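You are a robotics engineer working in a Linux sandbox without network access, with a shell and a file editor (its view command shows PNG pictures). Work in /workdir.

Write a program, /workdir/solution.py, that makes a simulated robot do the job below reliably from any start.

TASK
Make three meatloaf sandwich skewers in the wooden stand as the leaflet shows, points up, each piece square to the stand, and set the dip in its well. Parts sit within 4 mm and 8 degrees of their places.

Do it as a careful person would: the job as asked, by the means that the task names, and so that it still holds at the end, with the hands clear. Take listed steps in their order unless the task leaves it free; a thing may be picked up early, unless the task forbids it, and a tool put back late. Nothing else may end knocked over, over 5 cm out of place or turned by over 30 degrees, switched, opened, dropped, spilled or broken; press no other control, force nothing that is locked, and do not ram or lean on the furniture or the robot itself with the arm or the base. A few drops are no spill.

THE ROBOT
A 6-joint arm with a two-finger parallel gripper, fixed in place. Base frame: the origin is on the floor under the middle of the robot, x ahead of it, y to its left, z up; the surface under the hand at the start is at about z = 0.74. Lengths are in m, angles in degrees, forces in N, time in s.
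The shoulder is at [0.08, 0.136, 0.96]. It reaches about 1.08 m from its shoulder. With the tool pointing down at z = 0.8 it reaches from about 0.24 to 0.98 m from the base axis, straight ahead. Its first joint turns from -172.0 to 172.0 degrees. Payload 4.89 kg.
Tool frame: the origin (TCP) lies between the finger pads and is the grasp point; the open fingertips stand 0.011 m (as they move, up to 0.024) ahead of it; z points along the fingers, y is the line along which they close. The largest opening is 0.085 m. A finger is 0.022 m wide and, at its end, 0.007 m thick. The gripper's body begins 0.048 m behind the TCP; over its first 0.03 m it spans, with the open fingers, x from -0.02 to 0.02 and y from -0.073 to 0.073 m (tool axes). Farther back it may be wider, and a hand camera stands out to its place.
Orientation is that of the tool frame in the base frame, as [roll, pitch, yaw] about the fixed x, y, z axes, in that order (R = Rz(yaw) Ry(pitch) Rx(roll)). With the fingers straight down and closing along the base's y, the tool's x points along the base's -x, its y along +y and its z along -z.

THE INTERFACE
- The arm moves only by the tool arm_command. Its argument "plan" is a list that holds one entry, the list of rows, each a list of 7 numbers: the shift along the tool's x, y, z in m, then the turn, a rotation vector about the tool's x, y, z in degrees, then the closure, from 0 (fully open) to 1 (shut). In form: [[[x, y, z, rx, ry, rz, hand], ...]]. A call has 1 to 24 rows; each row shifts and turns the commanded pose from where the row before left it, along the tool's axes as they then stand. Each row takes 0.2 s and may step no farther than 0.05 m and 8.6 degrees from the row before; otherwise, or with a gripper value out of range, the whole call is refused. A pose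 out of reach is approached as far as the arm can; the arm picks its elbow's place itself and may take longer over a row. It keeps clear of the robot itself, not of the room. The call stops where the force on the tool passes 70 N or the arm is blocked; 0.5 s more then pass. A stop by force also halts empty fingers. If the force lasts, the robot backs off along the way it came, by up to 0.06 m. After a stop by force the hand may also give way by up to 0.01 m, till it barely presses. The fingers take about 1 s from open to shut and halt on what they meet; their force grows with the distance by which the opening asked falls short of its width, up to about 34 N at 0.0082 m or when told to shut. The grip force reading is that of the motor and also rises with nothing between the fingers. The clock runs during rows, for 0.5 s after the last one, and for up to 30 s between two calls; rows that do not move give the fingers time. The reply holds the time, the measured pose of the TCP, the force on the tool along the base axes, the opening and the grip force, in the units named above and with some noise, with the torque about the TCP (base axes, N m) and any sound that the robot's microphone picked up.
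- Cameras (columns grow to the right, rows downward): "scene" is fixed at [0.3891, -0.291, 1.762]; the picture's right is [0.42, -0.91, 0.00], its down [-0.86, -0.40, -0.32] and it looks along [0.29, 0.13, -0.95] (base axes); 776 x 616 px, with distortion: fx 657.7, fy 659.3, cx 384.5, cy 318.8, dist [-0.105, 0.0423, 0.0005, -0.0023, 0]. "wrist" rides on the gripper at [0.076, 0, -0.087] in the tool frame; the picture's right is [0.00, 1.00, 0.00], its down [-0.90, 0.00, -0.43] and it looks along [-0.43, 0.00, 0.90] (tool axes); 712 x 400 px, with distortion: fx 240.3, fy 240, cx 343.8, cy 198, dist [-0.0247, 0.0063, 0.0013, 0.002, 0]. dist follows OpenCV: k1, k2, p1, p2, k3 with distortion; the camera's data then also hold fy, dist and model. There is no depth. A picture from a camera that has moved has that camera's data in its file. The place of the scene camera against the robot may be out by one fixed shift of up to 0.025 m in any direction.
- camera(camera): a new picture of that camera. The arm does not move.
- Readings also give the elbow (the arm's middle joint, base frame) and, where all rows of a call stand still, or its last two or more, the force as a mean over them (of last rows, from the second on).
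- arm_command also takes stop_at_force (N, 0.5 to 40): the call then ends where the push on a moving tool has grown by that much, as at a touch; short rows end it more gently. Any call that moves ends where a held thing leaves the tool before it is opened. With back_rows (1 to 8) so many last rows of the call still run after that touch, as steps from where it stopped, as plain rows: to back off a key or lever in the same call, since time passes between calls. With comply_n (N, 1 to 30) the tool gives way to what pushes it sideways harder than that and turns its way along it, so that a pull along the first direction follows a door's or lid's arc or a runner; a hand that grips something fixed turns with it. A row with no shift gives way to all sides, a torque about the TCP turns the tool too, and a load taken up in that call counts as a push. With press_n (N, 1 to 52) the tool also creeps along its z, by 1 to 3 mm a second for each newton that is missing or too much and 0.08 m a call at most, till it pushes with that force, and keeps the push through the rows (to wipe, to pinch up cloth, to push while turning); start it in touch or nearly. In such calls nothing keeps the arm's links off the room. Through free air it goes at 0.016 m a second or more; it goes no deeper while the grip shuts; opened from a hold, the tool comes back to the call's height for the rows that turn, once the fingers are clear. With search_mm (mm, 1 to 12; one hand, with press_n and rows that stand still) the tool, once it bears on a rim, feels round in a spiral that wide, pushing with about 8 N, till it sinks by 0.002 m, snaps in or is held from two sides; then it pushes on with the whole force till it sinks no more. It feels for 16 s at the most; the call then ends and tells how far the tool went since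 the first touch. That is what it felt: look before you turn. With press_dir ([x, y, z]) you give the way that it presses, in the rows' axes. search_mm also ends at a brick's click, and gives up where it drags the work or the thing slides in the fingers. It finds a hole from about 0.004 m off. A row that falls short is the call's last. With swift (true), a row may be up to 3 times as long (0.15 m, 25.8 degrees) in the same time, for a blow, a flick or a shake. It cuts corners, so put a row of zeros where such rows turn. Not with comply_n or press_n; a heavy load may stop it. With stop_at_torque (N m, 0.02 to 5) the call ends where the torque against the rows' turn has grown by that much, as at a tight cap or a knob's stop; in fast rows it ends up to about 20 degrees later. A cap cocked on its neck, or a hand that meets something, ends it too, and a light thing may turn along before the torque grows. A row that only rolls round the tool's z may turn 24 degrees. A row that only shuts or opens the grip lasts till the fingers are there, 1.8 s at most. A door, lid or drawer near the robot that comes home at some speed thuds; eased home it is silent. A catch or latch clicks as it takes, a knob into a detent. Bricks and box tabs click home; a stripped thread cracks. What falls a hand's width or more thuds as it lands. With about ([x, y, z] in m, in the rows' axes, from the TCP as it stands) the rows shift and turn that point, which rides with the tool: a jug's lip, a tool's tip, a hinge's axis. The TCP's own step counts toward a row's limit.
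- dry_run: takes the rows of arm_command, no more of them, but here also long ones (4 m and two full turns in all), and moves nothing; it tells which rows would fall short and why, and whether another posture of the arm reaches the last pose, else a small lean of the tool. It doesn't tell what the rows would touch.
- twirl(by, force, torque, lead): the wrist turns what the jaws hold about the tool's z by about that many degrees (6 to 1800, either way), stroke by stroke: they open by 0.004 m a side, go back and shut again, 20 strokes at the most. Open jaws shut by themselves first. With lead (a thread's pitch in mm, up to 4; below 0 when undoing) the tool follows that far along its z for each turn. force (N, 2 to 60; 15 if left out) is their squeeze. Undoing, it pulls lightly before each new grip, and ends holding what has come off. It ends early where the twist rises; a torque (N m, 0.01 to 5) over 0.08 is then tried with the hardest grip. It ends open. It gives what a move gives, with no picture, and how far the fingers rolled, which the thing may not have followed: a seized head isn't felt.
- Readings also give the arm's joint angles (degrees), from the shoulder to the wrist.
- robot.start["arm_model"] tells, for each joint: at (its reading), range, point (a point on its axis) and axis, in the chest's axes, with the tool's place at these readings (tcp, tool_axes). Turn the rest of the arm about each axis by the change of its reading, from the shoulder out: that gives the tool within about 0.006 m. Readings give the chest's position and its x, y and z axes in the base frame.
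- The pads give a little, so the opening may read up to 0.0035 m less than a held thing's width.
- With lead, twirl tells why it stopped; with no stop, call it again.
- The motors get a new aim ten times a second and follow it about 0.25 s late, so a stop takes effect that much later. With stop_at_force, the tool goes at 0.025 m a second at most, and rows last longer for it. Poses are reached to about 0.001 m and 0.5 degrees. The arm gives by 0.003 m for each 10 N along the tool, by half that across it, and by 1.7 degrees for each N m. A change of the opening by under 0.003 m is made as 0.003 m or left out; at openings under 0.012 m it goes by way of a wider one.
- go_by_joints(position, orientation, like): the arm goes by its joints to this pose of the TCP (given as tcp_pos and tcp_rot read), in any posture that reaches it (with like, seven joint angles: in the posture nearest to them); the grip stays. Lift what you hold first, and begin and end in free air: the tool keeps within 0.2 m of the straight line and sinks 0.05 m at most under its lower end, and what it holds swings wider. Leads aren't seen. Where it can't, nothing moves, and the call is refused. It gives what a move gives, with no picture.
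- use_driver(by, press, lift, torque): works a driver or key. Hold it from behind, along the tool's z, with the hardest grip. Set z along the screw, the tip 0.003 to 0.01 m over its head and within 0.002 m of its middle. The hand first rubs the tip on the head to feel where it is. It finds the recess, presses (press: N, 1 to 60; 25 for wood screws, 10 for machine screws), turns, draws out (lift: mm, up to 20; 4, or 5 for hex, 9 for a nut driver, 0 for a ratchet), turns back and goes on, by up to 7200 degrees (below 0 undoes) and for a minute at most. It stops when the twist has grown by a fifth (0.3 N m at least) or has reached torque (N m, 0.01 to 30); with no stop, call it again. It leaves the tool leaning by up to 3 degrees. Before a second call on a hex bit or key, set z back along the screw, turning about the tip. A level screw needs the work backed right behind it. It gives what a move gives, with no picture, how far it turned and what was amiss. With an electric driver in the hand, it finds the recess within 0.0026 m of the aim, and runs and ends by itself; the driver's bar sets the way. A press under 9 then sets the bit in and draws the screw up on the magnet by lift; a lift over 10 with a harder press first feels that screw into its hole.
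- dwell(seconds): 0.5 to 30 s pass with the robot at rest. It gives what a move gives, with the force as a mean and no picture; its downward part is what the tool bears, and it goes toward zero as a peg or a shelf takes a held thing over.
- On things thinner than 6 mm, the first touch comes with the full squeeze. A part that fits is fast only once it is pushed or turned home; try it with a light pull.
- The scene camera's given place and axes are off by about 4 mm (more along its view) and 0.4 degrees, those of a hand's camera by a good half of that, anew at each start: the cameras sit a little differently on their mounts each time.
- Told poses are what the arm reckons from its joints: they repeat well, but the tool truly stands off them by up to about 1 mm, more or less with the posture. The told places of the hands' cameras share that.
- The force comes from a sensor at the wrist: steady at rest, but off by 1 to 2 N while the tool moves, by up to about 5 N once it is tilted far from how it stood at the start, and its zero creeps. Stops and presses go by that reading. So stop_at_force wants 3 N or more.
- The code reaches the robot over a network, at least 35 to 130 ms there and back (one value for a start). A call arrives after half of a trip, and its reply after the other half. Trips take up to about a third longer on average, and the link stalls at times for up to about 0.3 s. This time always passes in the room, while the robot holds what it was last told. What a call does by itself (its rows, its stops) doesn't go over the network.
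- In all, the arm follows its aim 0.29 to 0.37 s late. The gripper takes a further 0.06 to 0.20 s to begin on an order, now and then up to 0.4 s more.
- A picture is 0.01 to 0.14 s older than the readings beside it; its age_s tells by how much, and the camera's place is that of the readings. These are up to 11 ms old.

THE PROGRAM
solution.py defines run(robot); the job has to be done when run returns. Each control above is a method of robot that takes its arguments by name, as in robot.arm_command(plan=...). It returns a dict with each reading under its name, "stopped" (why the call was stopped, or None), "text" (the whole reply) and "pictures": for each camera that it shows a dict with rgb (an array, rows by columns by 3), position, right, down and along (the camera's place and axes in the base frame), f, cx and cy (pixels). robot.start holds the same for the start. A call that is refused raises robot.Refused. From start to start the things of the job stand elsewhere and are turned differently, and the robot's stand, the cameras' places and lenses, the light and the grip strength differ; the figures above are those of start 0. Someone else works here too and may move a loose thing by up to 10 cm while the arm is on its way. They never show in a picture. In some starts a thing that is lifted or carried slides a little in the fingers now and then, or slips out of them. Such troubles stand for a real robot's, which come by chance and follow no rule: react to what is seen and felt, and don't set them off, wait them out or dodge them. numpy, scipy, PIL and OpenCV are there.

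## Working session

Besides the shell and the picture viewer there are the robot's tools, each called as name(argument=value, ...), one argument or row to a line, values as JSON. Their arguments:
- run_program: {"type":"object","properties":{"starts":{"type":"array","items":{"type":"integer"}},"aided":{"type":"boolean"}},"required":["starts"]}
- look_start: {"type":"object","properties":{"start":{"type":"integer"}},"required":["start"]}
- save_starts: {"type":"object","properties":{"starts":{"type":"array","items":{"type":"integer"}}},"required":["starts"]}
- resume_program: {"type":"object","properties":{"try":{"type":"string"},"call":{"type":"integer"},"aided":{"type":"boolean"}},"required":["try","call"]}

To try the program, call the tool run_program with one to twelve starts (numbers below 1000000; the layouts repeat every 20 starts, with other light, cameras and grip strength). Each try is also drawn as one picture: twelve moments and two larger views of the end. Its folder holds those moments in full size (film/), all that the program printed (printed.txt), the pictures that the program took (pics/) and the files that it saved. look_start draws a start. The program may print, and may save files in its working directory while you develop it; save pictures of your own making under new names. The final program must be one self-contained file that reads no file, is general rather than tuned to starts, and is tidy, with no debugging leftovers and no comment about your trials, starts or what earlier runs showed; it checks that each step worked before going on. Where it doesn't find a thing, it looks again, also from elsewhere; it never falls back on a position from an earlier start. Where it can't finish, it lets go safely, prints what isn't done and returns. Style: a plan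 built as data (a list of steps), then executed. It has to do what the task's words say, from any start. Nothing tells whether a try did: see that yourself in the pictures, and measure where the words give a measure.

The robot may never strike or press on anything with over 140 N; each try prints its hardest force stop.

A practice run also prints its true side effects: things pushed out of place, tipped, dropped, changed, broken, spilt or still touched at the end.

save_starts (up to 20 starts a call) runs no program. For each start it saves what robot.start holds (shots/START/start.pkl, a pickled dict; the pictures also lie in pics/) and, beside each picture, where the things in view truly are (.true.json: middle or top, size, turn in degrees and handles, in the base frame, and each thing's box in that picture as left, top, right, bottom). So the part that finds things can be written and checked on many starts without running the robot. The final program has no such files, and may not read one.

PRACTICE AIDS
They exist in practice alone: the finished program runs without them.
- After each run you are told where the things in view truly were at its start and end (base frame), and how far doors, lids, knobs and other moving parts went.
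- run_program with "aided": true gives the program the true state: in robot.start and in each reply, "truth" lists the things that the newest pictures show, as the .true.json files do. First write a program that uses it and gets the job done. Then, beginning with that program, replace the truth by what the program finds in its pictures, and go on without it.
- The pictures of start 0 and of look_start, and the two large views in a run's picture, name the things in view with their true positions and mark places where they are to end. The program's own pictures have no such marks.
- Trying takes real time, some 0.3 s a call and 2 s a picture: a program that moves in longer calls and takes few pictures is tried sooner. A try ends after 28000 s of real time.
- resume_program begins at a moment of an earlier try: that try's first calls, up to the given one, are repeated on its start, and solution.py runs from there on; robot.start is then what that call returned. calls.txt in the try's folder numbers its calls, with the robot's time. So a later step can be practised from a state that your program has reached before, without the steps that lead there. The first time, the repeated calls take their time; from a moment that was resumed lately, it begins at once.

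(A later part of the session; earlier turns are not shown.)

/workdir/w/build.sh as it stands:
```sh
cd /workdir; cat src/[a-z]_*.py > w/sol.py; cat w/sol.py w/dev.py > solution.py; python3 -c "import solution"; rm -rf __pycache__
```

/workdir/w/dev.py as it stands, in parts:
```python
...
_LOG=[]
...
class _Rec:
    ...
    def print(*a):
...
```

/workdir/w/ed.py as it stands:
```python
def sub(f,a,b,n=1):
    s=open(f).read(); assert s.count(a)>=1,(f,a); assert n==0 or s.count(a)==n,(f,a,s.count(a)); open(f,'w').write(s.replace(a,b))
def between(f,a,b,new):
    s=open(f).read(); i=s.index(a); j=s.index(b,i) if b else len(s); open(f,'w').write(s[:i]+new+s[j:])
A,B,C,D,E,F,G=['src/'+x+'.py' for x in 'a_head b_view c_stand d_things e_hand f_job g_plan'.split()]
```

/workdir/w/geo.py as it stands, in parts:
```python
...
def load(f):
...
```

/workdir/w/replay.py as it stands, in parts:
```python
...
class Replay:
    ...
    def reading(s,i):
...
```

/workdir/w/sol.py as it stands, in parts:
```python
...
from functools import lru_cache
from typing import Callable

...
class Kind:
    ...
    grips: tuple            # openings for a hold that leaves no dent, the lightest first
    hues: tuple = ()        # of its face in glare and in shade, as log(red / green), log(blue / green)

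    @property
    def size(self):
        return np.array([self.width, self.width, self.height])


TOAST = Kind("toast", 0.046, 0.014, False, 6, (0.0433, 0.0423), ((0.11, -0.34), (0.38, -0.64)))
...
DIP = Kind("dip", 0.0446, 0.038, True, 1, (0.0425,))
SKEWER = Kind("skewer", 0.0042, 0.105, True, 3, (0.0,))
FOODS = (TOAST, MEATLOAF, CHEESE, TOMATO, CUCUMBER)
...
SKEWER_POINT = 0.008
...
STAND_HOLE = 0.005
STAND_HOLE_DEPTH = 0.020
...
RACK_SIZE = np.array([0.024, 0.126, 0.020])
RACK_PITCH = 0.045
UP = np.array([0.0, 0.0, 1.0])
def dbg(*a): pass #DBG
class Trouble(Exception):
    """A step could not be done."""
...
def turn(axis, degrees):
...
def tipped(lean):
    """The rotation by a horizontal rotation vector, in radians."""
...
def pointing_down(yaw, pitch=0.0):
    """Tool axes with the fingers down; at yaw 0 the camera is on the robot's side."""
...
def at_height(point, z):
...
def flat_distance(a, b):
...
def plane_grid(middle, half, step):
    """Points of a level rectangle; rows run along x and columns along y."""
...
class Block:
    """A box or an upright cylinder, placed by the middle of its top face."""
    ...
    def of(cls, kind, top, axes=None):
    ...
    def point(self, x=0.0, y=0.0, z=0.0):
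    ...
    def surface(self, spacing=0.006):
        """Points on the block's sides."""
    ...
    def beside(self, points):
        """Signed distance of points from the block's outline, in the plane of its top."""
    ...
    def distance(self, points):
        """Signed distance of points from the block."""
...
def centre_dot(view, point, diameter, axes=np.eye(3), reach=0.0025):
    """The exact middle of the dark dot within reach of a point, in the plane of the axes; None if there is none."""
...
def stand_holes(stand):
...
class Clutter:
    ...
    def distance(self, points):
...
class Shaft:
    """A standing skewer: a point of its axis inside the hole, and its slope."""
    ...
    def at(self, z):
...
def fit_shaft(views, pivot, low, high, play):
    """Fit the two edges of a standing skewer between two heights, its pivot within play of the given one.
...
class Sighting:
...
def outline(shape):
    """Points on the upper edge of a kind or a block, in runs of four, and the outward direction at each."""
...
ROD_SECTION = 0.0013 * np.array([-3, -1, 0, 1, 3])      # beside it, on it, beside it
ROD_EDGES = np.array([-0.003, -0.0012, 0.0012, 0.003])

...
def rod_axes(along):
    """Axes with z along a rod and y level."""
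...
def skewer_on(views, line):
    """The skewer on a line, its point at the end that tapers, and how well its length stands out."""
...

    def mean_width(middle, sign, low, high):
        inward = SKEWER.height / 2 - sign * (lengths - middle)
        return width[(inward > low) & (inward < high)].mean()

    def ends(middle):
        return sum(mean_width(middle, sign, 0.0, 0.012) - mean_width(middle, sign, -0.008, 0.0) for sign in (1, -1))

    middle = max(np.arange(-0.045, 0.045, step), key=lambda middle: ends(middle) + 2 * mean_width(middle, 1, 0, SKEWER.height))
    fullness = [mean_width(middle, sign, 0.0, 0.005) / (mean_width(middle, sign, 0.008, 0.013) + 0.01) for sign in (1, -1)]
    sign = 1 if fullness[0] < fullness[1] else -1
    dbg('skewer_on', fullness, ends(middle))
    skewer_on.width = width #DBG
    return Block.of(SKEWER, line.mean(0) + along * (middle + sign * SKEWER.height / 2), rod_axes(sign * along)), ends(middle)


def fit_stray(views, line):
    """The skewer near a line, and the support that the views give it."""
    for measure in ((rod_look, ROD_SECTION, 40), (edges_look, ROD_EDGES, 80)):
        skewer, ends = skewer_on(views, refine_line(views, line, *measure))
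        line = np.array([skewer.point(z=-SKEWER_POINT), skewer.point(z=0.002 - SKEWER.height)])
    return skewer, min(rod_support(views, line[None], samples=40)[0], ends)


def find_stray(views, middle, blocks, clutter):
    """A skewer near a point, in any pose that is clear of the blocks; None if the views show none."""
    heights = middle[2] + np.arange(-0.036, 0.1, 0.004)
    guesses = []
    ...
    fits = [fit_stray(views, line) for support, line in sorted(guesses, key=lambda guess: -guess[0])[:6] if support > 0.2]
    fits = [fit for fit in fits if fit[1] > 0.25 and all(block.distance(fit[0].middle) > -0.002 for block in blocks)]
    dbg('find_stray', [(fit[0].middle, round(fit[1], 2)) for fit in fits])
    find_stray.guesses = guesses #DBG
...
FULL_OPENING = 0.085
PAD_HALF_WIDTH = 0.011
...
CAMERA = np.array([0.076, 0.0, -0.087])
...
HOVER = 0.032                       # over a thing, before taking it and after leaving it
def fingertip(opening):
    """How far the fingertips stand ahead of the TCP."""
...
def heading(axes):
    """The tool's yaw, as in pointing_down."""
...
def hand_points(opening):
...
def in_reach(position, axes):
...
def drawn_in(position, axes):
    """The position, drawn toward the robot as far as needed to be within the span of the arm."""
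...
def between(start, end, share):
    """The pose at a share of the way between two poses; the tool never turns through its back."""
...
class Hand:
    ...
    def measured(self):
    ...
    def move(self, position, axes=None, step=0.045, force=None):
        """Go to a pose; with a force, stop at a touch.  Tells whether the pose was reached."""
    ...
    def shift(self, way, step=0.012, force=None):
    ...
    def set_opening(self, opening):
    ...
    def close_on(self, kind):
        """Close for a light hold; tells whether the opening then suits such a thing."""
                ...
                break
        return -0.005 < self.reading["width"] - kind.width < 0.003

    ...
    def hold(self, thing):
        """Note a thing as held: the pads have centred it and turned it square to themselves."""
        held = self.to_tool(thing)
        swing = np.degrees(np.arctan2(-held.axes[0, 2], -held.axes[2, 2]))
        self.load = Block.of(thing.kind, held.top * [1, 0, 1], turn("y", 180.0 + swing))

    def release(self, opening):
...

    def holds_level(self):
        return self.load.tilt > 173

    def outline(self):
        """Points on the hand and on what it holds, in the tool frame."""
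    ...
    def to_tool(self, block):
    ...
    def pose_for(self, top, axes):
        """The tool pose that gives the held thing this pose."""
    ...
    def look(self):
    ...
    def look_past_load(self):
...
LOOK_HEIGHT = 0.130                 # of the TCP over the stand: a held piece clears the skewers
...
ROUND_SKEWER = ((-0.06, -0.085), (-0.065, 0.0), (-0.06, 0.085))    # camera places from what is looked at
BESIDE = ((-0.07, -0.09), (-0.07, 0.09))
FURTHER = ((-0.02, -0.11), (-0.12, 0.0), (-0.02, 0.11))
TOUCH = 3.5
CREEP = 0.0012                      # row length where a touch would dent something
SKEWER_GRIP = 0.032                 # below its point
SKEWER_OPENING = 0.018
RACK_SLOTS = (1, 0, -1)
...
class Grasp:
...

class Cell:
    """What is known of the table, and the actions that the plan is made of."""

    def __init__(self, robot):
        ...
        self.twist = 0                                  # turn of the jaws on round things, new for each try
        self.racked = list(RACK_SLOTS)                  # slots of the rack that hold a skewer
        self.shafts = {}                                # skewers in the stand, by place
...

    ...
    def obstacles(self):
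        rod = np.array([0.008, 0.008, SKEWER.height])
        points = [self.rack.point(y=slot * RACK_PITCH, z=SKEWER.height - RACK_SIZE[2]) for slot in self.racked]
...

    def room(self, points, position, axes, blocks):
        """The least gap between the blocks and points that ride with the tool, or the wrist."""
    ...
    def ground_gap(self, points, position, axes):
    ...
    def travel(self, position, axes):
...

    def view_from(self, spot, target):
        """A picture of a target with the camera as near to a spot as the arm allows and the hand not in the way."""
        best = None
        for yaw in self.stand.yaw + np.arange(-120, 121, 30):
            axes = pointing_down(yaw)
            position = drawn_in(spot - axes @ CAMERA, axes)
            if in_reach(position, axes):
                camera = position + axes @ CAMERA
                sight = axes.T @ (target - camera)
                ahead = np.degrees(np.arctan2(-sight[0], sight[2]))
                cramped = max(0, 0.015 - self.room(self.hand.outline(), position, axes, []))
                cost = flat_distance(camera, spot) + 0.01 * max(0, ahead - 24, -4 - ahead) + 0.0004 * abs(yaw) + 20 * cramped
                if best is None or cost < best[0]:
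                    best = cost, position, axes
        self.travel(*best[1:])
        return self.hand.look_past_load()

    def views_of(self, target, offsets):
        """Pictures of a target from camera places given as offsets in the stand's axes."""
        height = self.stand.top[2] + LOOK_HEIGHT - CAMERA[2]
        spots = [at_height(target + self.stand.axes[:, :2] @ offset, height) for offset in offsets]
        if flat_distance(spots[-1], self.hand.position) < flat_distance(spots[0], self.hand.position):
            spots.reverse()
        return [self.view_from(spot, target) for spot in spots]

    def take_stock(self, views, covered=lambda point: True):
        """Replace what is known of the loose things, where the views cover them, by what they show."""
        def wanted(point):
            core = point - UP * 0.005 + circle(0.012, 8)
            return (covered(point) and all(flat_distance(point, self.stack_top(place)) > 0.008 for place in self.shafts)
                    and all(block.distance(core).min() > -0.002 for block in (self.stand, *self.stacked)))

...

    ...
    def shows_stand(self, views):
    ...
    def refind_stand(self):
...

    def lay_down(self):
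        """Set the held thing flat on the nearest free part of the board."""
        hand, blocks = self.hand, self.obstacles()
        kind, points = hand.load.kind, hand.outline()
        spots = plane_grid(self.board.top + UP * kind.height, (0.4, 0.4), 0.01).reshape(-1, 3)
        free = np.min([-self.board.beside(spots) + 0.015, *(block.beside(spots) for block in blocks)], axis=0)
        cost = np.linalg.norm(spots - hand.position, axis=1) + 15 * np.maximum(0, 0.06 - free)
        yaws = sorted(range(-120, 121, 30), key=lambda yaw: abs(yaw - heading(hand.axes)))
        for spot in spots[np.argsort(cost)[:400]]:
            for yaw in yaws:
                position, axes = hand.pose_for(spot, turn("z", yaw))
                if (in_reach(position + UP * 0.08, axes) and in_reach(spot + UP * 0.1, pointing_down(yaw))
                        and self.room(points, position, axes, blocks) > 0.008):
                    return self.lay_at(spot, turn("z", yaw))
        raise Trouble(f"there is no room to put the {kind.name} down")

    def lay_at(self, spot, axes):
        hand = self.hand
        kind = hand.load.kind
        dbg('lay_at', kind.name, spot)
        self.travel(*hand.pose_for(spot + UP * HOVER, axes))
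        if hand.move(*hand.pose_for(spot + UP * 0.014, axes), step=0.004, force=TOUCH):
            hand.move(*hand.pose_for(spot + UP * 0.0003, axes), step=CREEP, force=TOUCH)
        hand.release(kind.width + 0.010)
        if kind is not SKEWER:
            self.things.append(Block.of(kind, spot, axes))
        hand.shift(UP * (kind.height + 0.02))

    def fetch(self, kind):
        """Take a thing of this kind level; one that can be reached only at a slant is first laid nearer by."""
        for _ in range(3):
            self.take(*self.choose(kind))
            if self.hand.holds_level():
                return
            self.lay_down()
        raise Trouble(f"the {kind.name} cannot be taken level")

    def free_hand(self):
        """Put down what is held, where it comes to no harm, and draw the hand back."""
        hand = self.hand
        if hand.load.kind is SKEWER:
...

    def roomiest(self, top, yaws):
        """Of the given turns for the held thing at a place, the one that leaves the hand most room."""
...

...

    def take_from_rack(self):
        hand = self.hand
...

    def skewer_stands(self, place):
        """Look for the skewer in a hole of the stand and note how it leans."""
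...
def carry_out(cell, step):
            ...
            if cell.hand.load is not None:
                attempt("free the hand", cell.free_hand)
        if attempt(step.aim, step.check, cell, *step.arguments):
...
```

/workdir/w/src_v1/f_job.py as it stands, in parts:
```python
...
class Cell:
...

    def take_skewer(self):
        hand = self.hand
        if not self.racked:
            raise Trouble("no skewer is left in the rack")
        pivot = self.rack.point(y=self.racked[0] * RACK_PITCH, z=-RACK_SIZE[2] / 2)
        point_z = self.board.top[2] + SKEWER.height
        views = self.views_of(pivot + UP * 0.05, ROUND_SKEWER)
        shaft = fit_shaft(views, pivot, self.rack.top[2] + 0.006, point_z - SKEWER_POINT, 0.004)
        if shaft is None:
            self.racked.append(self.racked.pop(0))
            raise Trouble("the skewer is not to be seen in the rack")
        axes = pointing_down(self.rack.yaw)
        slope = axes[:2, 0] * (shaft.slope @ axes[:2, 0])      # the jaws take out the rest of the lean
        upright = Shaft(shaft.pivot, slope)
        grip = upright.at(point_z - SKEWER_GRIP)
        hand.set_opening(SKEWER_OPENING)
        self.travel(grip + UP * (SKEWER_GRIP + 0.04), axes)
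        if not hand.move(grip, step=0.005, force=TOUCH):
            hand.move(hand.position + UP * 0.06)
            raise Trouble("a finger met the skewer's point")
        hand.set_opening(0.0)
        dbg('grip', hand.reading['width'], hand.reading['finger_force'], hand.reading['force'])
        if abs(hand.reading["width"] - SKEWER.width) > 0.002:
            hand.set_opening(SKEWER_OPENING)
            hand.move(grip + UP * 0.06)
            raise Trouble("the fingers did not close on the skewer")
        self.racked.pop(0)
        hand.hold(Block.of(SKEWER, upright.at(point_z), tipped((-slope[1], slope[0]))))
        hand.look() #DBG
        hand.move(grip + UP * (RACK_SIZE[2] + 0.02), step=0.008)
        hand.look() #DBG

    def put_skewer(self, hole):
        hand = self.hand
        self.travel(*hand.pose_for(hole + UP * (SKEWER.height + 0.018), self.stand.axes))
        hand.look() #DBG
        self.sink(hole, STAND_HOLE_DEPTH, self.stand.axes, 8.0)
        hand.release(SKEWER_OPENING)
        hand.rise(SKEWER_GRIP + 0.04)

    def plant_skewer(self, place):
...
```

```bash
cd /workdir && python3 - <<'E'
import sys; sys.path.insert(0,'w')
from ed import *
S='src/d_tstray.py'
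between(S,'    def mean_width','def fit_stray','''    def mean_width(middle, sign, low, high):
        inward = SKEWER.height / 2 - sign * (lengths - middle)
        return width[(inward > low) & (inward < high)].mean()

    def ends(middle):
        return np.mean([mean_width(middle, sign, 0.0, 0.012) - mean_width(middle, sign, -0.008, 0.0) for sign in signs])

    def taper(sign):
        tips = [middle + shift for shift in np.arange(-0.002, 0.0021, step)]
        return np.mean([mean_width(tip, sign, 0.008, 0.012) - mean_width(tip, sign, 0.002, 0.006) for tip in tips])

    signs = (np.sign(along[2]),) if abs(along[2]) > STEEP else (1, -1)      # a standing one has its foot in a hole
    middle = max(np.arange(-0.045, 0.045, step), key=lambda middle: ends(middle) + mean_width(middle, 1, 0.0, SKEWER.height))
    sign = max(signs, key=taper)
    dbg('skewer_on', np.array([taper(s) for s in signs]), ends(middle))
    skewer_on.width = width #DBG
    return Block.of(SKEWER, line.mean(0) + along * (middle + sign * SKEWER.height / 2), rod_axes(sign * along)), ends(middle)


def shaft_line(skewer):
    """The ends of the part of a skewer that is as thick as can be and not in a hole."""
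    hidden = STAND_HOLE_DEPTH if skewer.axes[2, 2] > STEEP else 0.002
    return np.array([skewer.point(z=-SKEWER_POINT), skewer.point(z=hidden - SKEWER.height)])


''')
sub(S,"        line = np.array([skewer.point(z=-SKEWER_POINT), skewer.point(z=0.002 - SKEWER.height)])\n","        line = shaft_line(skewer)\n")
sub(S,"samples=40)[0], ends)","samples=40)[0], 1.5 * ends)")
sub(S,'''ROD_EDGES = np''','''STEEP = 0.9                                             # upward part of the direction of a skewer that stands
ROD_EDGES = np''')
sub(S,'''    fits = [fit for fit in fits if fit[1] > 0.25 and all(block.distance(fit[0].middle) > -0.002 for block in blocks)]
''','''    fits = [(skewer, support) for skewer, support in fits
            if support > 0.25 and all(block.distance(skewer.middle) > -0.002 for block in blocks)
            and clutter.distance(at_height(skewer.middle, clutter.table_z)[None]) > 0.012]
''')
# kinds
sub(A,'''    hues: tuple = ()        # of its face in glare and in shade, as log(red / green), log(blue / green)
''','''    hues: tuple = ()        # of its face in glare and in shade, as log(red / green), log(blue / green)
    slant: float = 7.0      # largest slant in the fingers with which it can be put in its place
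''')
sub(A,'True, 3, (0.0,))','True, 3, (0.0,), slant=52.0)')
sub(E,'''    def holds_level(self):
        return self.load.tilt > 173
''','''    @property
    def slant(self):
        """How far the held thing is turned about the closing axis from standing upright under the hand."""
        return float(np.degrees(np.arctan2(-self.load.axes[0, 2], -self.load.axes[2, 2])))
''')
sub(E,'''        held = self.to_tool(thing)
        swing = np.degrees(np.arctan2(-held.axes[0, 2], -held.axes[2, 2]))
        self.load = Block.of(thing.kind, held.top * [1, 0, 1], turn("y", 180.0 + swing))
''','''        self.load = self.to_tool(thing)
        self.load = Block.of(thing.kind, self.load.top * [1, 0, 1], turn("y", 180.0 + self.slant))
''')
sub(F,'rod = np.array([0.008, 0.008, SKEWER.height])','rod = np.array([0.012, 0.012, SKEWER.height])')
# views
between(F,'    def view_from(self','    def take_stock','''    def view_from(self, spot, target):
        """A picture of a target with the camera as near to a spot as there is room for and the hand not in the way."""
        points, blocks = self.hand.outline(), self.obstacles()
        best = None
        for yaw in self.stand.yaw + np.arange(-120, 121, 30):
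            axes = pointing_down(yaw)
            for rise in np.arange(0.0, 0.16, 0.02):
                position = drawn_in(spot + UP * rise - axes @ CAMERA, axes)
                if self.room(points, position, axes, blocks) > 0.012:
                    break
            if in_reach(position, axes):
                camera = position + axes @ CAMERA
                sight = axes.T @ (target - camera)
                ahead = np.degrees(np.arctan2(-sight[0], sight[2]))
                cost = np.linalg.norm(camera - spot) + 0.01 * max(0, ahead - 24, -4 - ahead) + 0.0004 * abs(yaw)
                if best is None or cost < best[0]:
                    best = cost, position, axes
        if best is None:
            raise Trouble("a place to look from is out of reach")
        self.travel(*best[1:])
        return self.hand.look_past_load()

    def views_of(self, target, offsets, height=LOOK_HEIGHT):
        """Pictures of a target from camera places given as offsets in the stand's axes."""
        height += self.stand.top[2] - CAMERA[2]
        spots = [at_height(target + self.stand.axes[:, :2] @ offset, height) for offset in offsets]
        if flat_distance(spots[-1], self.hand.position) < flat_distance(spots[0], self.hand.position):
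            spots.reverse()
        return [self.view_from(spot, target) for spot in spots]

''')
between(F,'    def lay_down(self):','    def roomiest','''    def lay_down(self):
        """Set the held thing on the nearest free part of the board, lying as flat as the hand allows."""
        hand, blocks = self.hand, self.obstacles()
        kind, points = hand.load.kind, hand.outline()
        rest = np.copysign(90.0, hand.slant) if kind is SKEWER else 0.0
        tilt = turn("y", hand.slant + np.clip(rest - hand.slant, -45, 45))
        spots = plane_grid(self.board.top, (0.4, 0.4), 0.01).reshape(-1, 3)
        free = np.min([-self.board.beside(spots) + 0.015, *(block.beside(spots) for block in blocks)], axis=0)
        cost = np.linalg.norm(spots - hand.position, axis=1) + 15 * np.maximum(0, 0.06 - free)
        for spot in spots[np.argsort(cost)[:400]]:
            for yaw in sorted(range(-150, 151, 30), key=lambda yaw: abs(yaw - heading(hand.axes))):
                thing = Block.of(kind, np.zeros(3), turn("z", yaw) @ tilt)
                thing.top = spot - at_height(thing.middle, thing.surface()[:, 2].min())
                position, axes = hand.pose_for(thing.top, thing.axes)
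                if (in_reach(position + UP * 0.08, axes) and is_handy(thing)
                        and self.room(points, position, axes, blocks) > 0.008):
                    return self.lay_as(thing)
        raise Trouble(f"there is no room to put the {kind.name} down")

    def lay_as(self, thing):
        hand = self.hand
        dbg('lay_as', thing.kind.name, thing.middle, thing.yaw, thing.tilt)
        position, axes = hand.pose_for(thing.top, thing.axes)
        self.travel(position + UP * HOVER, axes)
        if hand.move(position + UP * 0.014, step=0.004, force=TOUCH):
            hand.move(position + UP * 0.0003, step=CREEP, force=TOUCH)
        hand.release(thing.kind.width + 0.010)
        self.things.append(thing)
        hand.shift(UP * 0.06)

    def fetch(self, kind):
        """Take a thing of this kind; one that can be reached only at too great a slant is first laid better."""
        for _ in range(3):
            if kind is SKEWER:
                self.take_skewer()
            else:
                self.take(*self.choose(kind))
            if abs(self.hand.slant) < kind.slant:
                return
            self.lay_down()
        raise Trouble(f"the {kind.name} cannot be taken straight enough")

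''')
sub(F,'''class Cell:
''','''def is_handy(thing):
    """Whether the arm reaches a thing in a way by which it can be put in its place, without reaching over it."""
    pitches = (-45, 45) if thing.kind is SKEWER else (0,)
    turns = [thing.axes @ pointing_down(spin, pitch) for spin in (0, 180) for pitch in pitches]
    return any(axes[2, 2] < -0.6 and axes[0, 2] > -0.1 and in_reach(thing.middle + UP * 0.05, axes) for axes in turns)


class Cell:
''')
between(F,'    def take_from_rack(self):','    def skewer_stands','''    def take_skewer(self):
        """Take the next skewer from the rack, or from wherever it has got to."""
        slot, *self.racked = RACK_SLOTS[len(self.shafts):]
        pivot = self.rack.point(y=slot * RACK_PITCH, z=-RACK_SIZE[2] / 2)
        views = self.views_of(pivot + UP * 0.05, ROUND_SKEWER)
        if not self.shows_stand(views):
            self.refind_stand()
        shaft = fit_shaft(views, pivot, self.rack.top[2] + 0.006, self.board.top[2] + SKEWER.height - SKEWER_POINT, 0.004)
        if shaft is None or not self.take_from_rack(shaft):
            self.take_stray(self.search_stray())

    def take_from_rack(self, shaft):
        """Draw a skewer out of the rack; tells whether the fingers got hold of it."""
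        hand, axes = self.hand, pointing_down(self.rack.yaw)
        slope = axes[:2, 0] * (shaft.slope @ axes[:2, 0])      # the jaws take out the rest of the lean
        skewer = Block.of(SKEWER, Shaft(shaft.pivot, slope).at(self.board.top[2] + SKEWER.height), tipped((-slope[1], slope[0])))
        grip = skewer.point(z=-SKEWER_GRIP)
        hand.set_opening(SKEWER_OPENING)
        self.travel(grip + UP * (SKEWER_GRIP + 0.04), axes)
        if not (hand.move(grip, step=0.005, force=TOUCH) and hand.close_on(SKEWER)):
            self.leave(SKEWER_OPENING)
            return False
        hand.hold(skewer)
        hand.shift(UP * (RACK_SIZE[2] + 0.02), step=0.008)
        return True

    def search_stray(self):
        """Look for a skewer that is neither in its slot nor in its hole, and then at it from close by."""
        places = [thing.middle for thing in self.things if thing.kind is SKEWER]
        self.things = [thing for thing in self.things if thing.kind is not SKEWER]
        self.hand.set_opening(FULL_OPENING)
        for place in places + [self.stand.point(x, y) for x, y in STRAY_SEARCH]:
            place = at_height(place, self.stand.top[2])
            skewer = find_stray(self.views_of(place, BESIDE + FURTHER), place, [self.board, *self.obstacles()], self.clutter)
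            if skewer is not None:
                break
        else:
            raise Trouble("the skewer is not to be seen")
        self.things.append(skewer)
        if skewer.axes[2, 2] < STEEP:
            offsets = [self.stand.axes[:, :2].T @ skewer.axes @ [0.0, across, along] for along, across in ROUND_STRAY]
            views = self.views_of(skewer.middle, offsets, skewer.middle[2] - self.stand.top[2] + 0.045)
            self.things[-1], support = fit_stray(views, shaft_line(skewer))
            dbg('stray', skewer.middle, skewer.tilt, '->', self.things[-1].middle, self.things[-1].axes[:, 2], self.things[-1].tilt, support)
            if support < 0.2:
                raise Trouble("the skewer does not show clearly")
        return self.things[-1]

    def stray_grasp(self, skewer):
        """A grasp by which a skewer can be stood up, or else one by which it can be laid elsewhere; or None."""
        blocks = [self.board, *(block for block in self.obstacles() if block is not skewer)]
        best = None
        for spin, pitch in product((0, 180), (0, 25, -25, 40, -40, 50, -50, 70, -70, 90, -90, 110, -110)):
            axes = skewer.axes @ pointing_down(spin, pitch)
            past = np.cross(axes[:, 1], skewer.axes[:, 2])
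            past *= np.copysign(1.0, past @ axes[:, 2])
            corner = axes @ [np.copysign(PAD_HALF_WIDTH, past @ axes[:, 0]) * (abs(pitch) != 90), 0.0, fingertip(SKEWER.width)]
            stands_up = abs(pitch) < SKEWER.slant
            for below, depth, gap in product(np.arange(0.02, 0.065 if stands_up else 0.095, 0.01), (0.008, 0.0025), (0.005, 0.0025)):
                merit = 0.02 * stands_up + 0.3 * depth + gap - 0.03 * abs(below - 0.04) - 2e-5 * abs(pitch) - 4e-6 * abs(heading(axes))
                position = skewer.point(z=-below) + depth * past - corner
                if (axes[2, 2] < -0.6 and (best is None or merit > best.merit)
                        and in_reach(position, axes) and in_reach(position + UP * 0.06, axes)):
                    points = hand_points(SKEWER.width + 2 * gap)
                    spread = [position + UP * 0.003 + aside * axes[:, 1] for aside in (-0.001, 0.001)]
                    if all(min(self.room(points, spot, axes, blocks), self.ground_gap(points, spot, axes)) > 0.001 for spot in spread):
                        best = Grasp(position, axes, SKEWER.width + 2 * gap, merit)
        return best

    def take_stray(self, skewer):
        """Come down astride a skewer until the fingertips feel what it lies on, and lift it."""
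        hand, grasp = self.hand, self.stray_grasp(skewer)
        if grasp is None:
            raise Trouble("the fingers cannot get at the skewer")
        dbg('take stray', grasp.position, heading(grasp.axes), np.degrees(np.arccos(-grasp.axes[:, 2] @ skewer.axes[:, 2])), grasp.opening, grasp.merit)
        way = skewer.axes[:, 2] if skewer.axes[2, 2] > STEEP else UP
        hand.set_opening(grasp.opening)
        self.travel(grasp.position + way * 0.06, grasp.axes)
        if not (hand.move(grasp.position + way * 0.008, step=0.005, force=TOUCH)
                and hand.move(grasp.position - way * 0.002, step=CREEP / 2, force=TOUCH)):
            hand.shift(way * 0.0007)
        dbg('down', (hand.measured()[0] - grasp.position) * 1000)
        if (hand.position - grasp.position) @ way > 0.005 or not hand.close_on(SKEWER):
            hand.set_opening(grasp.opening)
            hand.shift(way * 0.06)
            raise Trouble("the fingers did not get hold of the skewer")
        hand.hold(skewer)
        self.things.remove(skewer)
        hand.shift(way * 0.04, step=0.006)

    def plant_skewer(self, place):
        self.fetch(SKEWER)
        hole = stand_holes(self.stand)[place]
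        self.bring_over(hole)
        seen = centre_dot(self.hand.look(), hole, STAND_HOLE, reach=0.003)
        dbg('hole', None if seen is None else (seen - hole) * 1000)
        if not self.sink(hole if seen is None else seen, STAND_HOLE_DEPTH):
            raise Trouble("the skewer did not go into its hole")
        self.leave(SKEWER_OPENING)

''')
sub(F,'''TOUCH = 3.5''','''STRAY_SEARCH = ((0.05, 0.03), (-0.10, 0.03), (0.02, 0.24), (0.02, -0.20))
ROUND_STRAY = ((0.035, -0.05), (-0.035, -0.05), (-0.035, 0.05), (0.035, 0.05))     # along it and across it
TOUCH = 3.5''')
sub(A,'from typing import','from itertools import product\nfrom typing import')
sub(E,'return -0.005 < self.reading["width"] - kind.width < 0.003','return max(kind.width - 0.005, kind.width / 2) < self.reading["width"] < kind.width + 0.003')
sub(G,'attempt("free the hand", cell.free_hand)','attempt("free the hand", cell.lay_down)')
sub(F,'self.racked = list(RACK_SLOTS)                  #','self.racked = RACK_SLOTS                        #')
E
sh w/build.sh
cat > w/exp4.py <<'E'

_rng=None; _dropped=set(); _bring=Cell.bring_over
def _bring_over(self,mouth,*a):
    hand=self.hand; key=len(self.shafts)
    if hand.load.kind is SKEWER and key not in _dropped:
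        _dropped.add(key)
        goal=hand.pose_for(mouth+UP*(.105+.018),self.stand.axes)[0]; f=_rng.uniform(-.15,.9)
        if f<0:
            hand.release(.012); hand.shift(UP*.07); raise Trouble('TEST drop at once')
        hand.move(at_height(hand.position,goal[2])); p0=hand.position.copy()
        hand.move(p0+f*(goal-p0)+1e-4); hand.load=None; hand.opening=.012
        hand.move(goal,step=.02); hand.shift(UP*.05)
        raise Trouble('TEST drop %.2f'%f)
    _bring(self,mouth,*a)
Cell.bring_over=_bring_over
_stray=Cell.take_stray
def _take_stray(self,s):
    T=[t for l in _LOG[-8:] for t in l[2].get('truth',[]) if 'steel' in t['name']]
    t=min(T,key=lambda t:np.linalg.norm(t['centre']-s.middle),default=None)
    if t: print('   stray: true',t['centre'],t['tilt'],'err',np.round((s.middle-t['centre'])*1e3,1),'tilt %.1f'%s.tilt)
    _stray(self,s)
Cell.take_stray=_take_stray
PLAN=PLAN[:5]
_run0=run
def run(robot):
    global _rng
    _rng=np.random.default_rng(int(abs(robot.start['tcp_pos'][1])*1e6+robot.start['tcp_pos'][0]*1e5)+SEED)
    _run0(robot)
    T=[t for l in _LOG[-3:] for t in l[2].get('truth',[]) if 'steel' in t['name']]
    print('END',{(*t['centre'],t.get('tilt')) for t in T})
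SEED=1
E
cat w/sol.py w/exp4.py w/dev.py > solution.py; OMP_NUM_THREADS=1 python3 w/t_stray.py 'runs/016*' | sed 's/np.float64//g; s/array//g' | sed 's/false.*err/err/'
```

```text
start41 n 5 raw 0.54 fit 0.51 err [0.04 5.   2.65] tilt 99.6/90 az 96/5 [0.03 0.4 ] ends 0.34 t 30
start41 n 6 raw 0.55 fit 0.57 err [0.59 0.33 0.73] tilt 61.2/61 az 171/-29 [-0.03  0.16] ends 0.40 t 27
start41 n 5 raw 0.70 fit 0.59 err [ 1.7   0.84 -1.12] tilt 89.8/90 az -165/105 [0.06 0.15] ends 0.39 t 30
start42 n 5 raw 0.62 fit 0.55 err [ 0.44 -2.1   0.55] tilt 90.1/90 az 176/86 [0.04 0.12] ends 0.37 t 30
start42 n 5 raw 0.62 fit 0.58 err [-1.14 -1.23 -0.24] tilt 88.2/90 az 0/-89 [0.13 0.21] ends 0.39 t 32
start42 n 5 raw 0.59 fit 0.46 err [-1.25 -0.42 -0.38] tilt 91.0/90 az 138/-132 [0.   0.14] ends 0.31 t 29
start47 n 5 raw 0.62 fit 0.52 err [ 2.21 -0.41 -1.36] tilt 89.4/90 az 162/71 [0.05 0.13] ends 0.35 t 31
start47 n 3 raw 0.28 fit 0.31 err [ 2.59  0.13 -0.53] tilt 61.6/61 az -171/-91 [0.02 0.09] ends 0.38 t 29
start50 n 7 raw 0.56 fit 0.58 err [ 0.61 -1.27  0.2 ] tilt 111.3/112 az 169/-119 [0.02 0.08] ends 0.44 t 30
start50 n 5 raw 0.56 fit 0.41 err [-2.72 -1.49 -1.1 ] tilt 86.5/90 az -6/-98 [0.08 0.12] ends 0.27 t 32
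start50 n 6 raw 0.53 fit 0.48 err [-0.65 -1.2   0.71] tilt 89.9/90 az 13/-77 [-0.    0.06] ends 0.38 t 27
```

run_program(
  starts=[41,42,47,50],
  aided=true,
)

```text
start 41: the program ran to its end; ended at 554 s after 334 calls; force stops 0; side effects: none; picture: runs/017_start41/film.png
truly, at the start (base frame, m): dip pot middle [0.527, -0.193, 0.771], turned 61.0 degrees; toast square middle [0.761, 0.02, 0.759], turned 96.0 degrees; toast square middle [0.552, 0.237, 0.759], turned 91.0 degrees; steel skewer middle [0.76, -0.031, 0.804], turned -90.0 degrees; meatloaf square middle [0.496, -0.352, 0.76], turned 91.0 degrees; tomato slice middle [0.683, -0.413, 0.757], turned 7.0 degrees; toast square middle [0.549, 0.036, 0.759], turned -150.0 degrees; toast square middle [0.639, 0.256, 0.756], turned 152.0 degrees; steel skewer middle [0.76, -0.076, 0.804], turned -90.0 degrees; meatloaf square middle [0.79, -0.487, 0.748], turned -8.0 degrees; cheese square middle [0.598, -0.503, 0.745], turned -85.0 degrees; toast square middle [0.807, 0.159, 0.757], turned 132.0 degrees; toast square middle [0.728, 0.221, 0.759], turned 155.0 degrees; steel skewer middle [0.76, -0.121, 0.804], turned -90.0 degrees; meatloaf square middle [0.784, -0.378, 0.76], turned 145.0 degrees; cucumber slice middle [0.51, -0.459, 0.755], turned -114.0 degrees
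truly, at the end (base frame, m): dip pot middle [0.527, -0.193, 0.771], turned 61.0 degrees; toast square middle [0.761, 0.02, 0.759], turned 96.0 degrees; toast square middle [0.552, 0.237, 0.759], turned 91.0 degrees; steel skewer middle [0.659, 0.006, 0.808], turned -90.0 degrees; meatloaf square middle [0.496, -0.352, 0.76], turned 91.0 degrees; tomato slice middle [0.683, -0.413, 0.757], turned 7.0 degrees; toast square middle [0.549, 0.036, 0.759], turned -150.0 degrees; toast square middle [0.639, 0.256, 0.756], turned 152.0 degrees; steel skewer middle [0.66, -0.065, 0.808], turned -90.0 degrees; meatloaf square middle [0.79, -0.487, 0.748], turned -8.0 degrees; cheese square middle [0.598, -0.503, 0.745], turned -85.0 degrees; toast square middle [0.807, 0.159, 0.757], turned 132.0 degrees; toast square middle [0.728, 0.221, 0.759], turned 155.0 degrees; steel skewer middle [0.66, -0.136, 0.808], turned -104.0 degrees; meatloaf square middle [0.784, -0.378, 0.76], turned 145.0 degrees; cucumber slice middle [0.51, -0.459, 0.755], turned -114.0 degrees
56 stand skewer 1 in its hole: TEST drop 0.78
111    stray: true [0.623, 0.014, 0.778] 90 err [0.5 0.3 0.4] tilt 89.6
155 stand skewer 2 in its hole: TEST drop 0.57
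210    stray: true [0.647, -0.071, 0.778] 90 err [ 0.2 -0.7 -0.4] tilt 90.0
254 stand skewer 3 in its hole: TEST drop 0.17
309    stray: true [0.697, -0.13, 0.778] 90 err [ 0.5  0.1 -0.1] tilt 90.5
334 The three skewers and the dip are in the stand.
334 END {(0.659, 0.006, 0.808, 2), (0.66, -0.136, 0.808, 0), (0.66, -0.065, 0.808, 0)}

start 42: the program ran to its end; ended at 487 s after 319 calls; force stops 0; side effects: none; picture: runs/017_start42/film.png
truly, at the start (base frame, m): dip pot middle [0.546, -0.591, 0.759], turned 45.0 degrees; toast square middle [0.557, 0.005, 0.759], turned 98.0 degrees; toast square middle [0.503, -0.121, 0.759], turned -21.0 degrees; steel skewer middle [0.71, -0.131, 0.804], turned -90.0 degrees; meatloaf square middle [0.515, -0.319, 0.76], turned 112.0 degrees; tomato slice middle [0.641, -0.655, 0.745], turned -159.0 degrees; toast square middle [0.67, 0.026, 0.759], turned 107.0 degrees; toast square middle [0.582, 0.071, 0.759], turned 100.0 degrees; steel skewer middle [0.71, -0.176, 0.804], turned -90.0 degrees; meatloaf square middle [0.588, -0.448, 0.76], turned 26.0 degrees; cheese square middle [0.744, -0.513, 0.757], turned -84.0 degrees; toast square middle [0.492, 0.087, 0.759], turned 6.0 degrees; toast square middle [0.636, 0.148, 0.758], turned -112.0 degrees; steel skewer middle [0.71, -0.221, 0.804], turned -90.0 degrees; meatloaf square middle [0.446, -0.515, 0.76], turned -56.0 degrees; cucumber slice middle [0.534, -0.522, 0.757], turned -175.0 degrees
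truly, at the end (base frame, m): dip pot middle [0.546, -0.591, 0.759], turned 45.0 degrees; toast square middle [0.557, 0.005, 0.759], turned 98.0 degrees; toast square middle [0.503, -0.121, 0.759], turned -21.0 degrees; steel skewer middle [0.611, -0.093, 0.808], turned -12.0 degrees; meatloaf square middle [0.515, -0.319, 0.76], turned 112.0 degrees; tomato slice middle [0.641, -0.655, 0.745], turned -159.0 degrees; toast square middle [0.67, 0.026, 0.759], turned 107.0 degrees; toast square middle [0.582, 0.071, 0.759], turned 100.0 degrees; steel skewer middle [0.61, -0.166, 0.808], turned -90.0 degrees; meatloaf square middle [0.588, -0.448, 0.76], turned 26.0 degrees; cheese square middle [0.744, -0.513, 0.757], turned -84.0 degrees; toast square middle [0.492, 0.087, 0.759], turned 6.0 degrees; toast square middle [0.636, 0.148, 0.758], turned -112.0 degrees; steel skewer middle [0.611, -0.239, 0.808], turned -15.0 degrees; meatloaf square middle [0.446, -0.515, 0.76], turned -56.0 degrees; cucumber slice middle [0.534, -0.522, 0.757], turned -175.0 degrees
56 stand skewer 1 in its hole: TEST drop 0.70
111    stray: true [0.575, -0.084, 0.778] 90 err [ 0.4 -1.9  0.7] tilt 89.4
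154 stand skewer 2 in its hole: TEST drop at once
237 stand skewer 3 in its hole: TEST drop 0.54
292    stray: true [0.593, -0.233, 0.778] 90 err [ 0.  -1.3 -0.3] tilt 90.1
319 The three skewers and the dip are in the stand.
319 END {(0.61, -0.166, 0.808, 0), (0.611, -0.239, 0.808, 2), (0.611, -0.093, 0.808, 0)}

start 47: the program ran to its end; ended at 527 s after 342 calls; force stops 0; side effects: none; picture: runs/017_start47/film.png
truly, at the start (base frame, m): dip pot middle [0.595, -0.354, 0.771], turned -91.0 degrees; toast square middle [0.601, 0.069, 0.759], turned 66.0 degrees; toast square middle [0.618, 0.256, 0.759], turned 75.0 degrees; steel skewer middle [0.81, 0.019, 0.804], turned -90.0 degrees; meatloaf square middle [0.826, -0.156, 0.76], turned 48.0 degrees; tomato slice middle [0.618, -0.165, 0.757], turned 91.0 degrees; toast square middle [0.633, 0.143, 0.759], turned -16.0 degrees; toast square middle [0.841, 0.286, 0.759], turned 69.0 degrees; steel skewer middle [0.81, -0.026, 0.804], turned -90.0 degrees; meatloaf square middle [0.586, -0.099, 0.76], turned -15.0 degrees; cheese square middle [0.674, -0.267, 0.757], turned -19.0 degrees; toast square middle [0.761, 0.203, 0.759], turned -164.0 degrees; toast square middle [0.821, 0.098, 0.759], turned -165.0 degrees; steel skewer middle [0.81, -0.071, 0.804], turned -90.0 degrees; meatloaf square middle [0.823, -0.314, 0.76], turned -15.0 degrees; cucumber slice middle [0.725, -0.455, 0.745], turned 94.0 degrees
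truly, at the end (base frame, m): dip pot middle [0.595, -0.354, 0.771], turned -91.0 degrees; toast square middle [0.601, 0.069, 0.759], turned 66.0 degrees; toast square middle [0.618, 0.256, 0.759], turned 75.0 degrees; steel skewer middle [0.709, 0.056, 0.808], turned -89.0 degrees; meatloaf square middle [0.826, -0.156, 0.76], turned 48.0 degrees; tomato slice middle [0.618, -0.165, 0.757], turned 91.0 degrees; toast square middle [0.633, 0.143, 0.759], turned -16.0 degrees; toast square middle [0.841, 0.286, 0.759], turned 69.0 degrees; steel skewer middle [0.709, -0.016, 0.808], turned -77.0 degrees; meatloaf square middle [0.586, -0.099, 0.76], turned -15.0 degrees; cheese square middle [0.674, -0.267, 0.757], turned -19.0 degrees; toast square middle [0.761, 0.203, 0.759], turned -164.0 degrees; toast square middle [0.821, 0.098, 0.759], turned -165.0 degrees; steel skewer middle [0.709, -0.086, 0.808], turned -120.0 degrees; meatloaf square middle [0.823, -0.314, 0.76], turned -15.0 degrees; cucumber slice middle [0.725, -0.455, 0.745], turned 94.0 degrees
56 stand skewer 1 in its hole: TEST drop 0.66
111    stray: true [0.688, 0.053, 0.778] 90 err [ 1.  -0.9 -0.3] tilt 90.8
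155 stand skewer 2 in its hole: TEST drop 0.34
210    stray: true [0.752, -0.022, 0.779] 61 err [ 2.4  0.3 -0.5] tilt 60.7
255 stand skewer 3 in its hole: TEST drop 0.73
310    stray: true [0.678, -0.093, 0.778] 90 err [ 1.5 -0.3 -0.2] tilt 90.0
342 The three skewers and the dip are in the stand.
342 END {(0.709, 0.056, 0.808, 2), (0.709, -0.016, 0.808, 2), (0.709, -0.086, 0.808, 1)}

start 50: the program ran to its end; ended at 564 s after 344 calls; force stops 0; side effects: none; picture: runs/017_start50/film.png
truly, at the start (base frame, m): dip pot middle [0.657, -0.438, 0.771], turned -91.0 degrees; toast square middle [0.511, -0.039, 0.759], turned -98.0 degrees; toast square middle [0.53, 0.117, 0.759], turned 173.0 degrees; steel skewer middle [0.71, -0.132, 0.804], turned -90.0 degrees; meatloaf square middle [0.594, -0.591, 0.748], turned -176.0 degrees; tomato slice middle [0.716, -0.308, 0.757], turned 173.0 degrees; toast square middle [0.495, 0.033, 0.759], turned 78.0 degrees; toast square middle [0.595, 0.095, 0.759], turned -85.0 degrees; steel skewer middle [0.71, -0.177, 0.804], turned -90.0 degrees; meatloaf square middle [0.584, -0.398, 0.76], turned -94.0 degrees; cheese square middle [0.465, -0.281, 0.757], turned 83.0 degrees; toast square middle [0.699, 0.022, 0.759], turned -61.0 degrees; toast square middle [0.667, 0.121, 0.759], turned -118.0 degrees; steel skewer middle [0.71, -0.222, 0.804], turned -90.0 degrees; meatloaf square middle [0.727, -0.385, 0.76], turned 163.0 degrees; cucumber slice middle [0.454, -0.631, 0.745], turned -34.0 degrees
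truly, at the end (base frame, m): dip pot middle [0.657, -0.438, 0.771], turned -91.0 degrees; toast square middle [0.511, -0.039, 0.759], turned -98.0 degrees; toast square middle [0.53, 0.117, 0.759], turned 173.0 degrees; steel skewer middle [0.608, -0.094, 0.808], turned -74.0 degrees; meatloaf square middle [0.594, -0.591, 0.748], turned -176.0 degrees; tomato slice middle [0.716, -0.308, 0.757], turned 173.0 degrees; toast square middle [0.495, 0.033, 0.759], turned 78.0 degrees; toast square middle [0.595, 0.095, 0.759], turned -85.0 degrees; steel skewer middle [0.611, -0.166, 0.808], turned -105.0 degrees; meatloaf square middle [0.584, -0.398, 0.76], turned -94.0 degrees; cheese square middle [0.465, -0.281, 0.757], turned 83.0 degrees; toast square middle [0.699, 0.022, 0.759], turned -61.0 degrees; toast square middle [0.667, 0.121, 0.759], turned -118.0 degrees; steel skewer middle [0.612, -0.237, 0.808], turned -104.0 degrees; meatloaf square middle [0.727, -0.385, 0.76], turned 163.0 degrees; cucumber slice middle [0.454, -0.631, 0.745], turned -34.0 degrees
56 stand skewer 1 in its hole: TEST drop 0.66
111    stray: true [0.589, -0.09, 0.778] 90 err [ 0.1 -1.2 -1.1] tilt 89.5
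154 stand skewer 2 in its hole: TEST drop 0.15
209    stray: true [0.646, -0.172, 0.778] 90 err [-0.5 -0.8 -0.1] tilt 90.8
262 stand skewer 3 in its hole: TEST drop 0.45
317    stray: true [0.639, -0.234, 0.778] 90 err [ 0.5 -1.  -1.1] tilt 92.4
344 The three skewers and the dip are in the stand.
344 END {(0.608, -0.094, 0.808, 2), (0.611, -0.166, 0.808, 2), (0.612, -0.237, 0.808, 2)}
```

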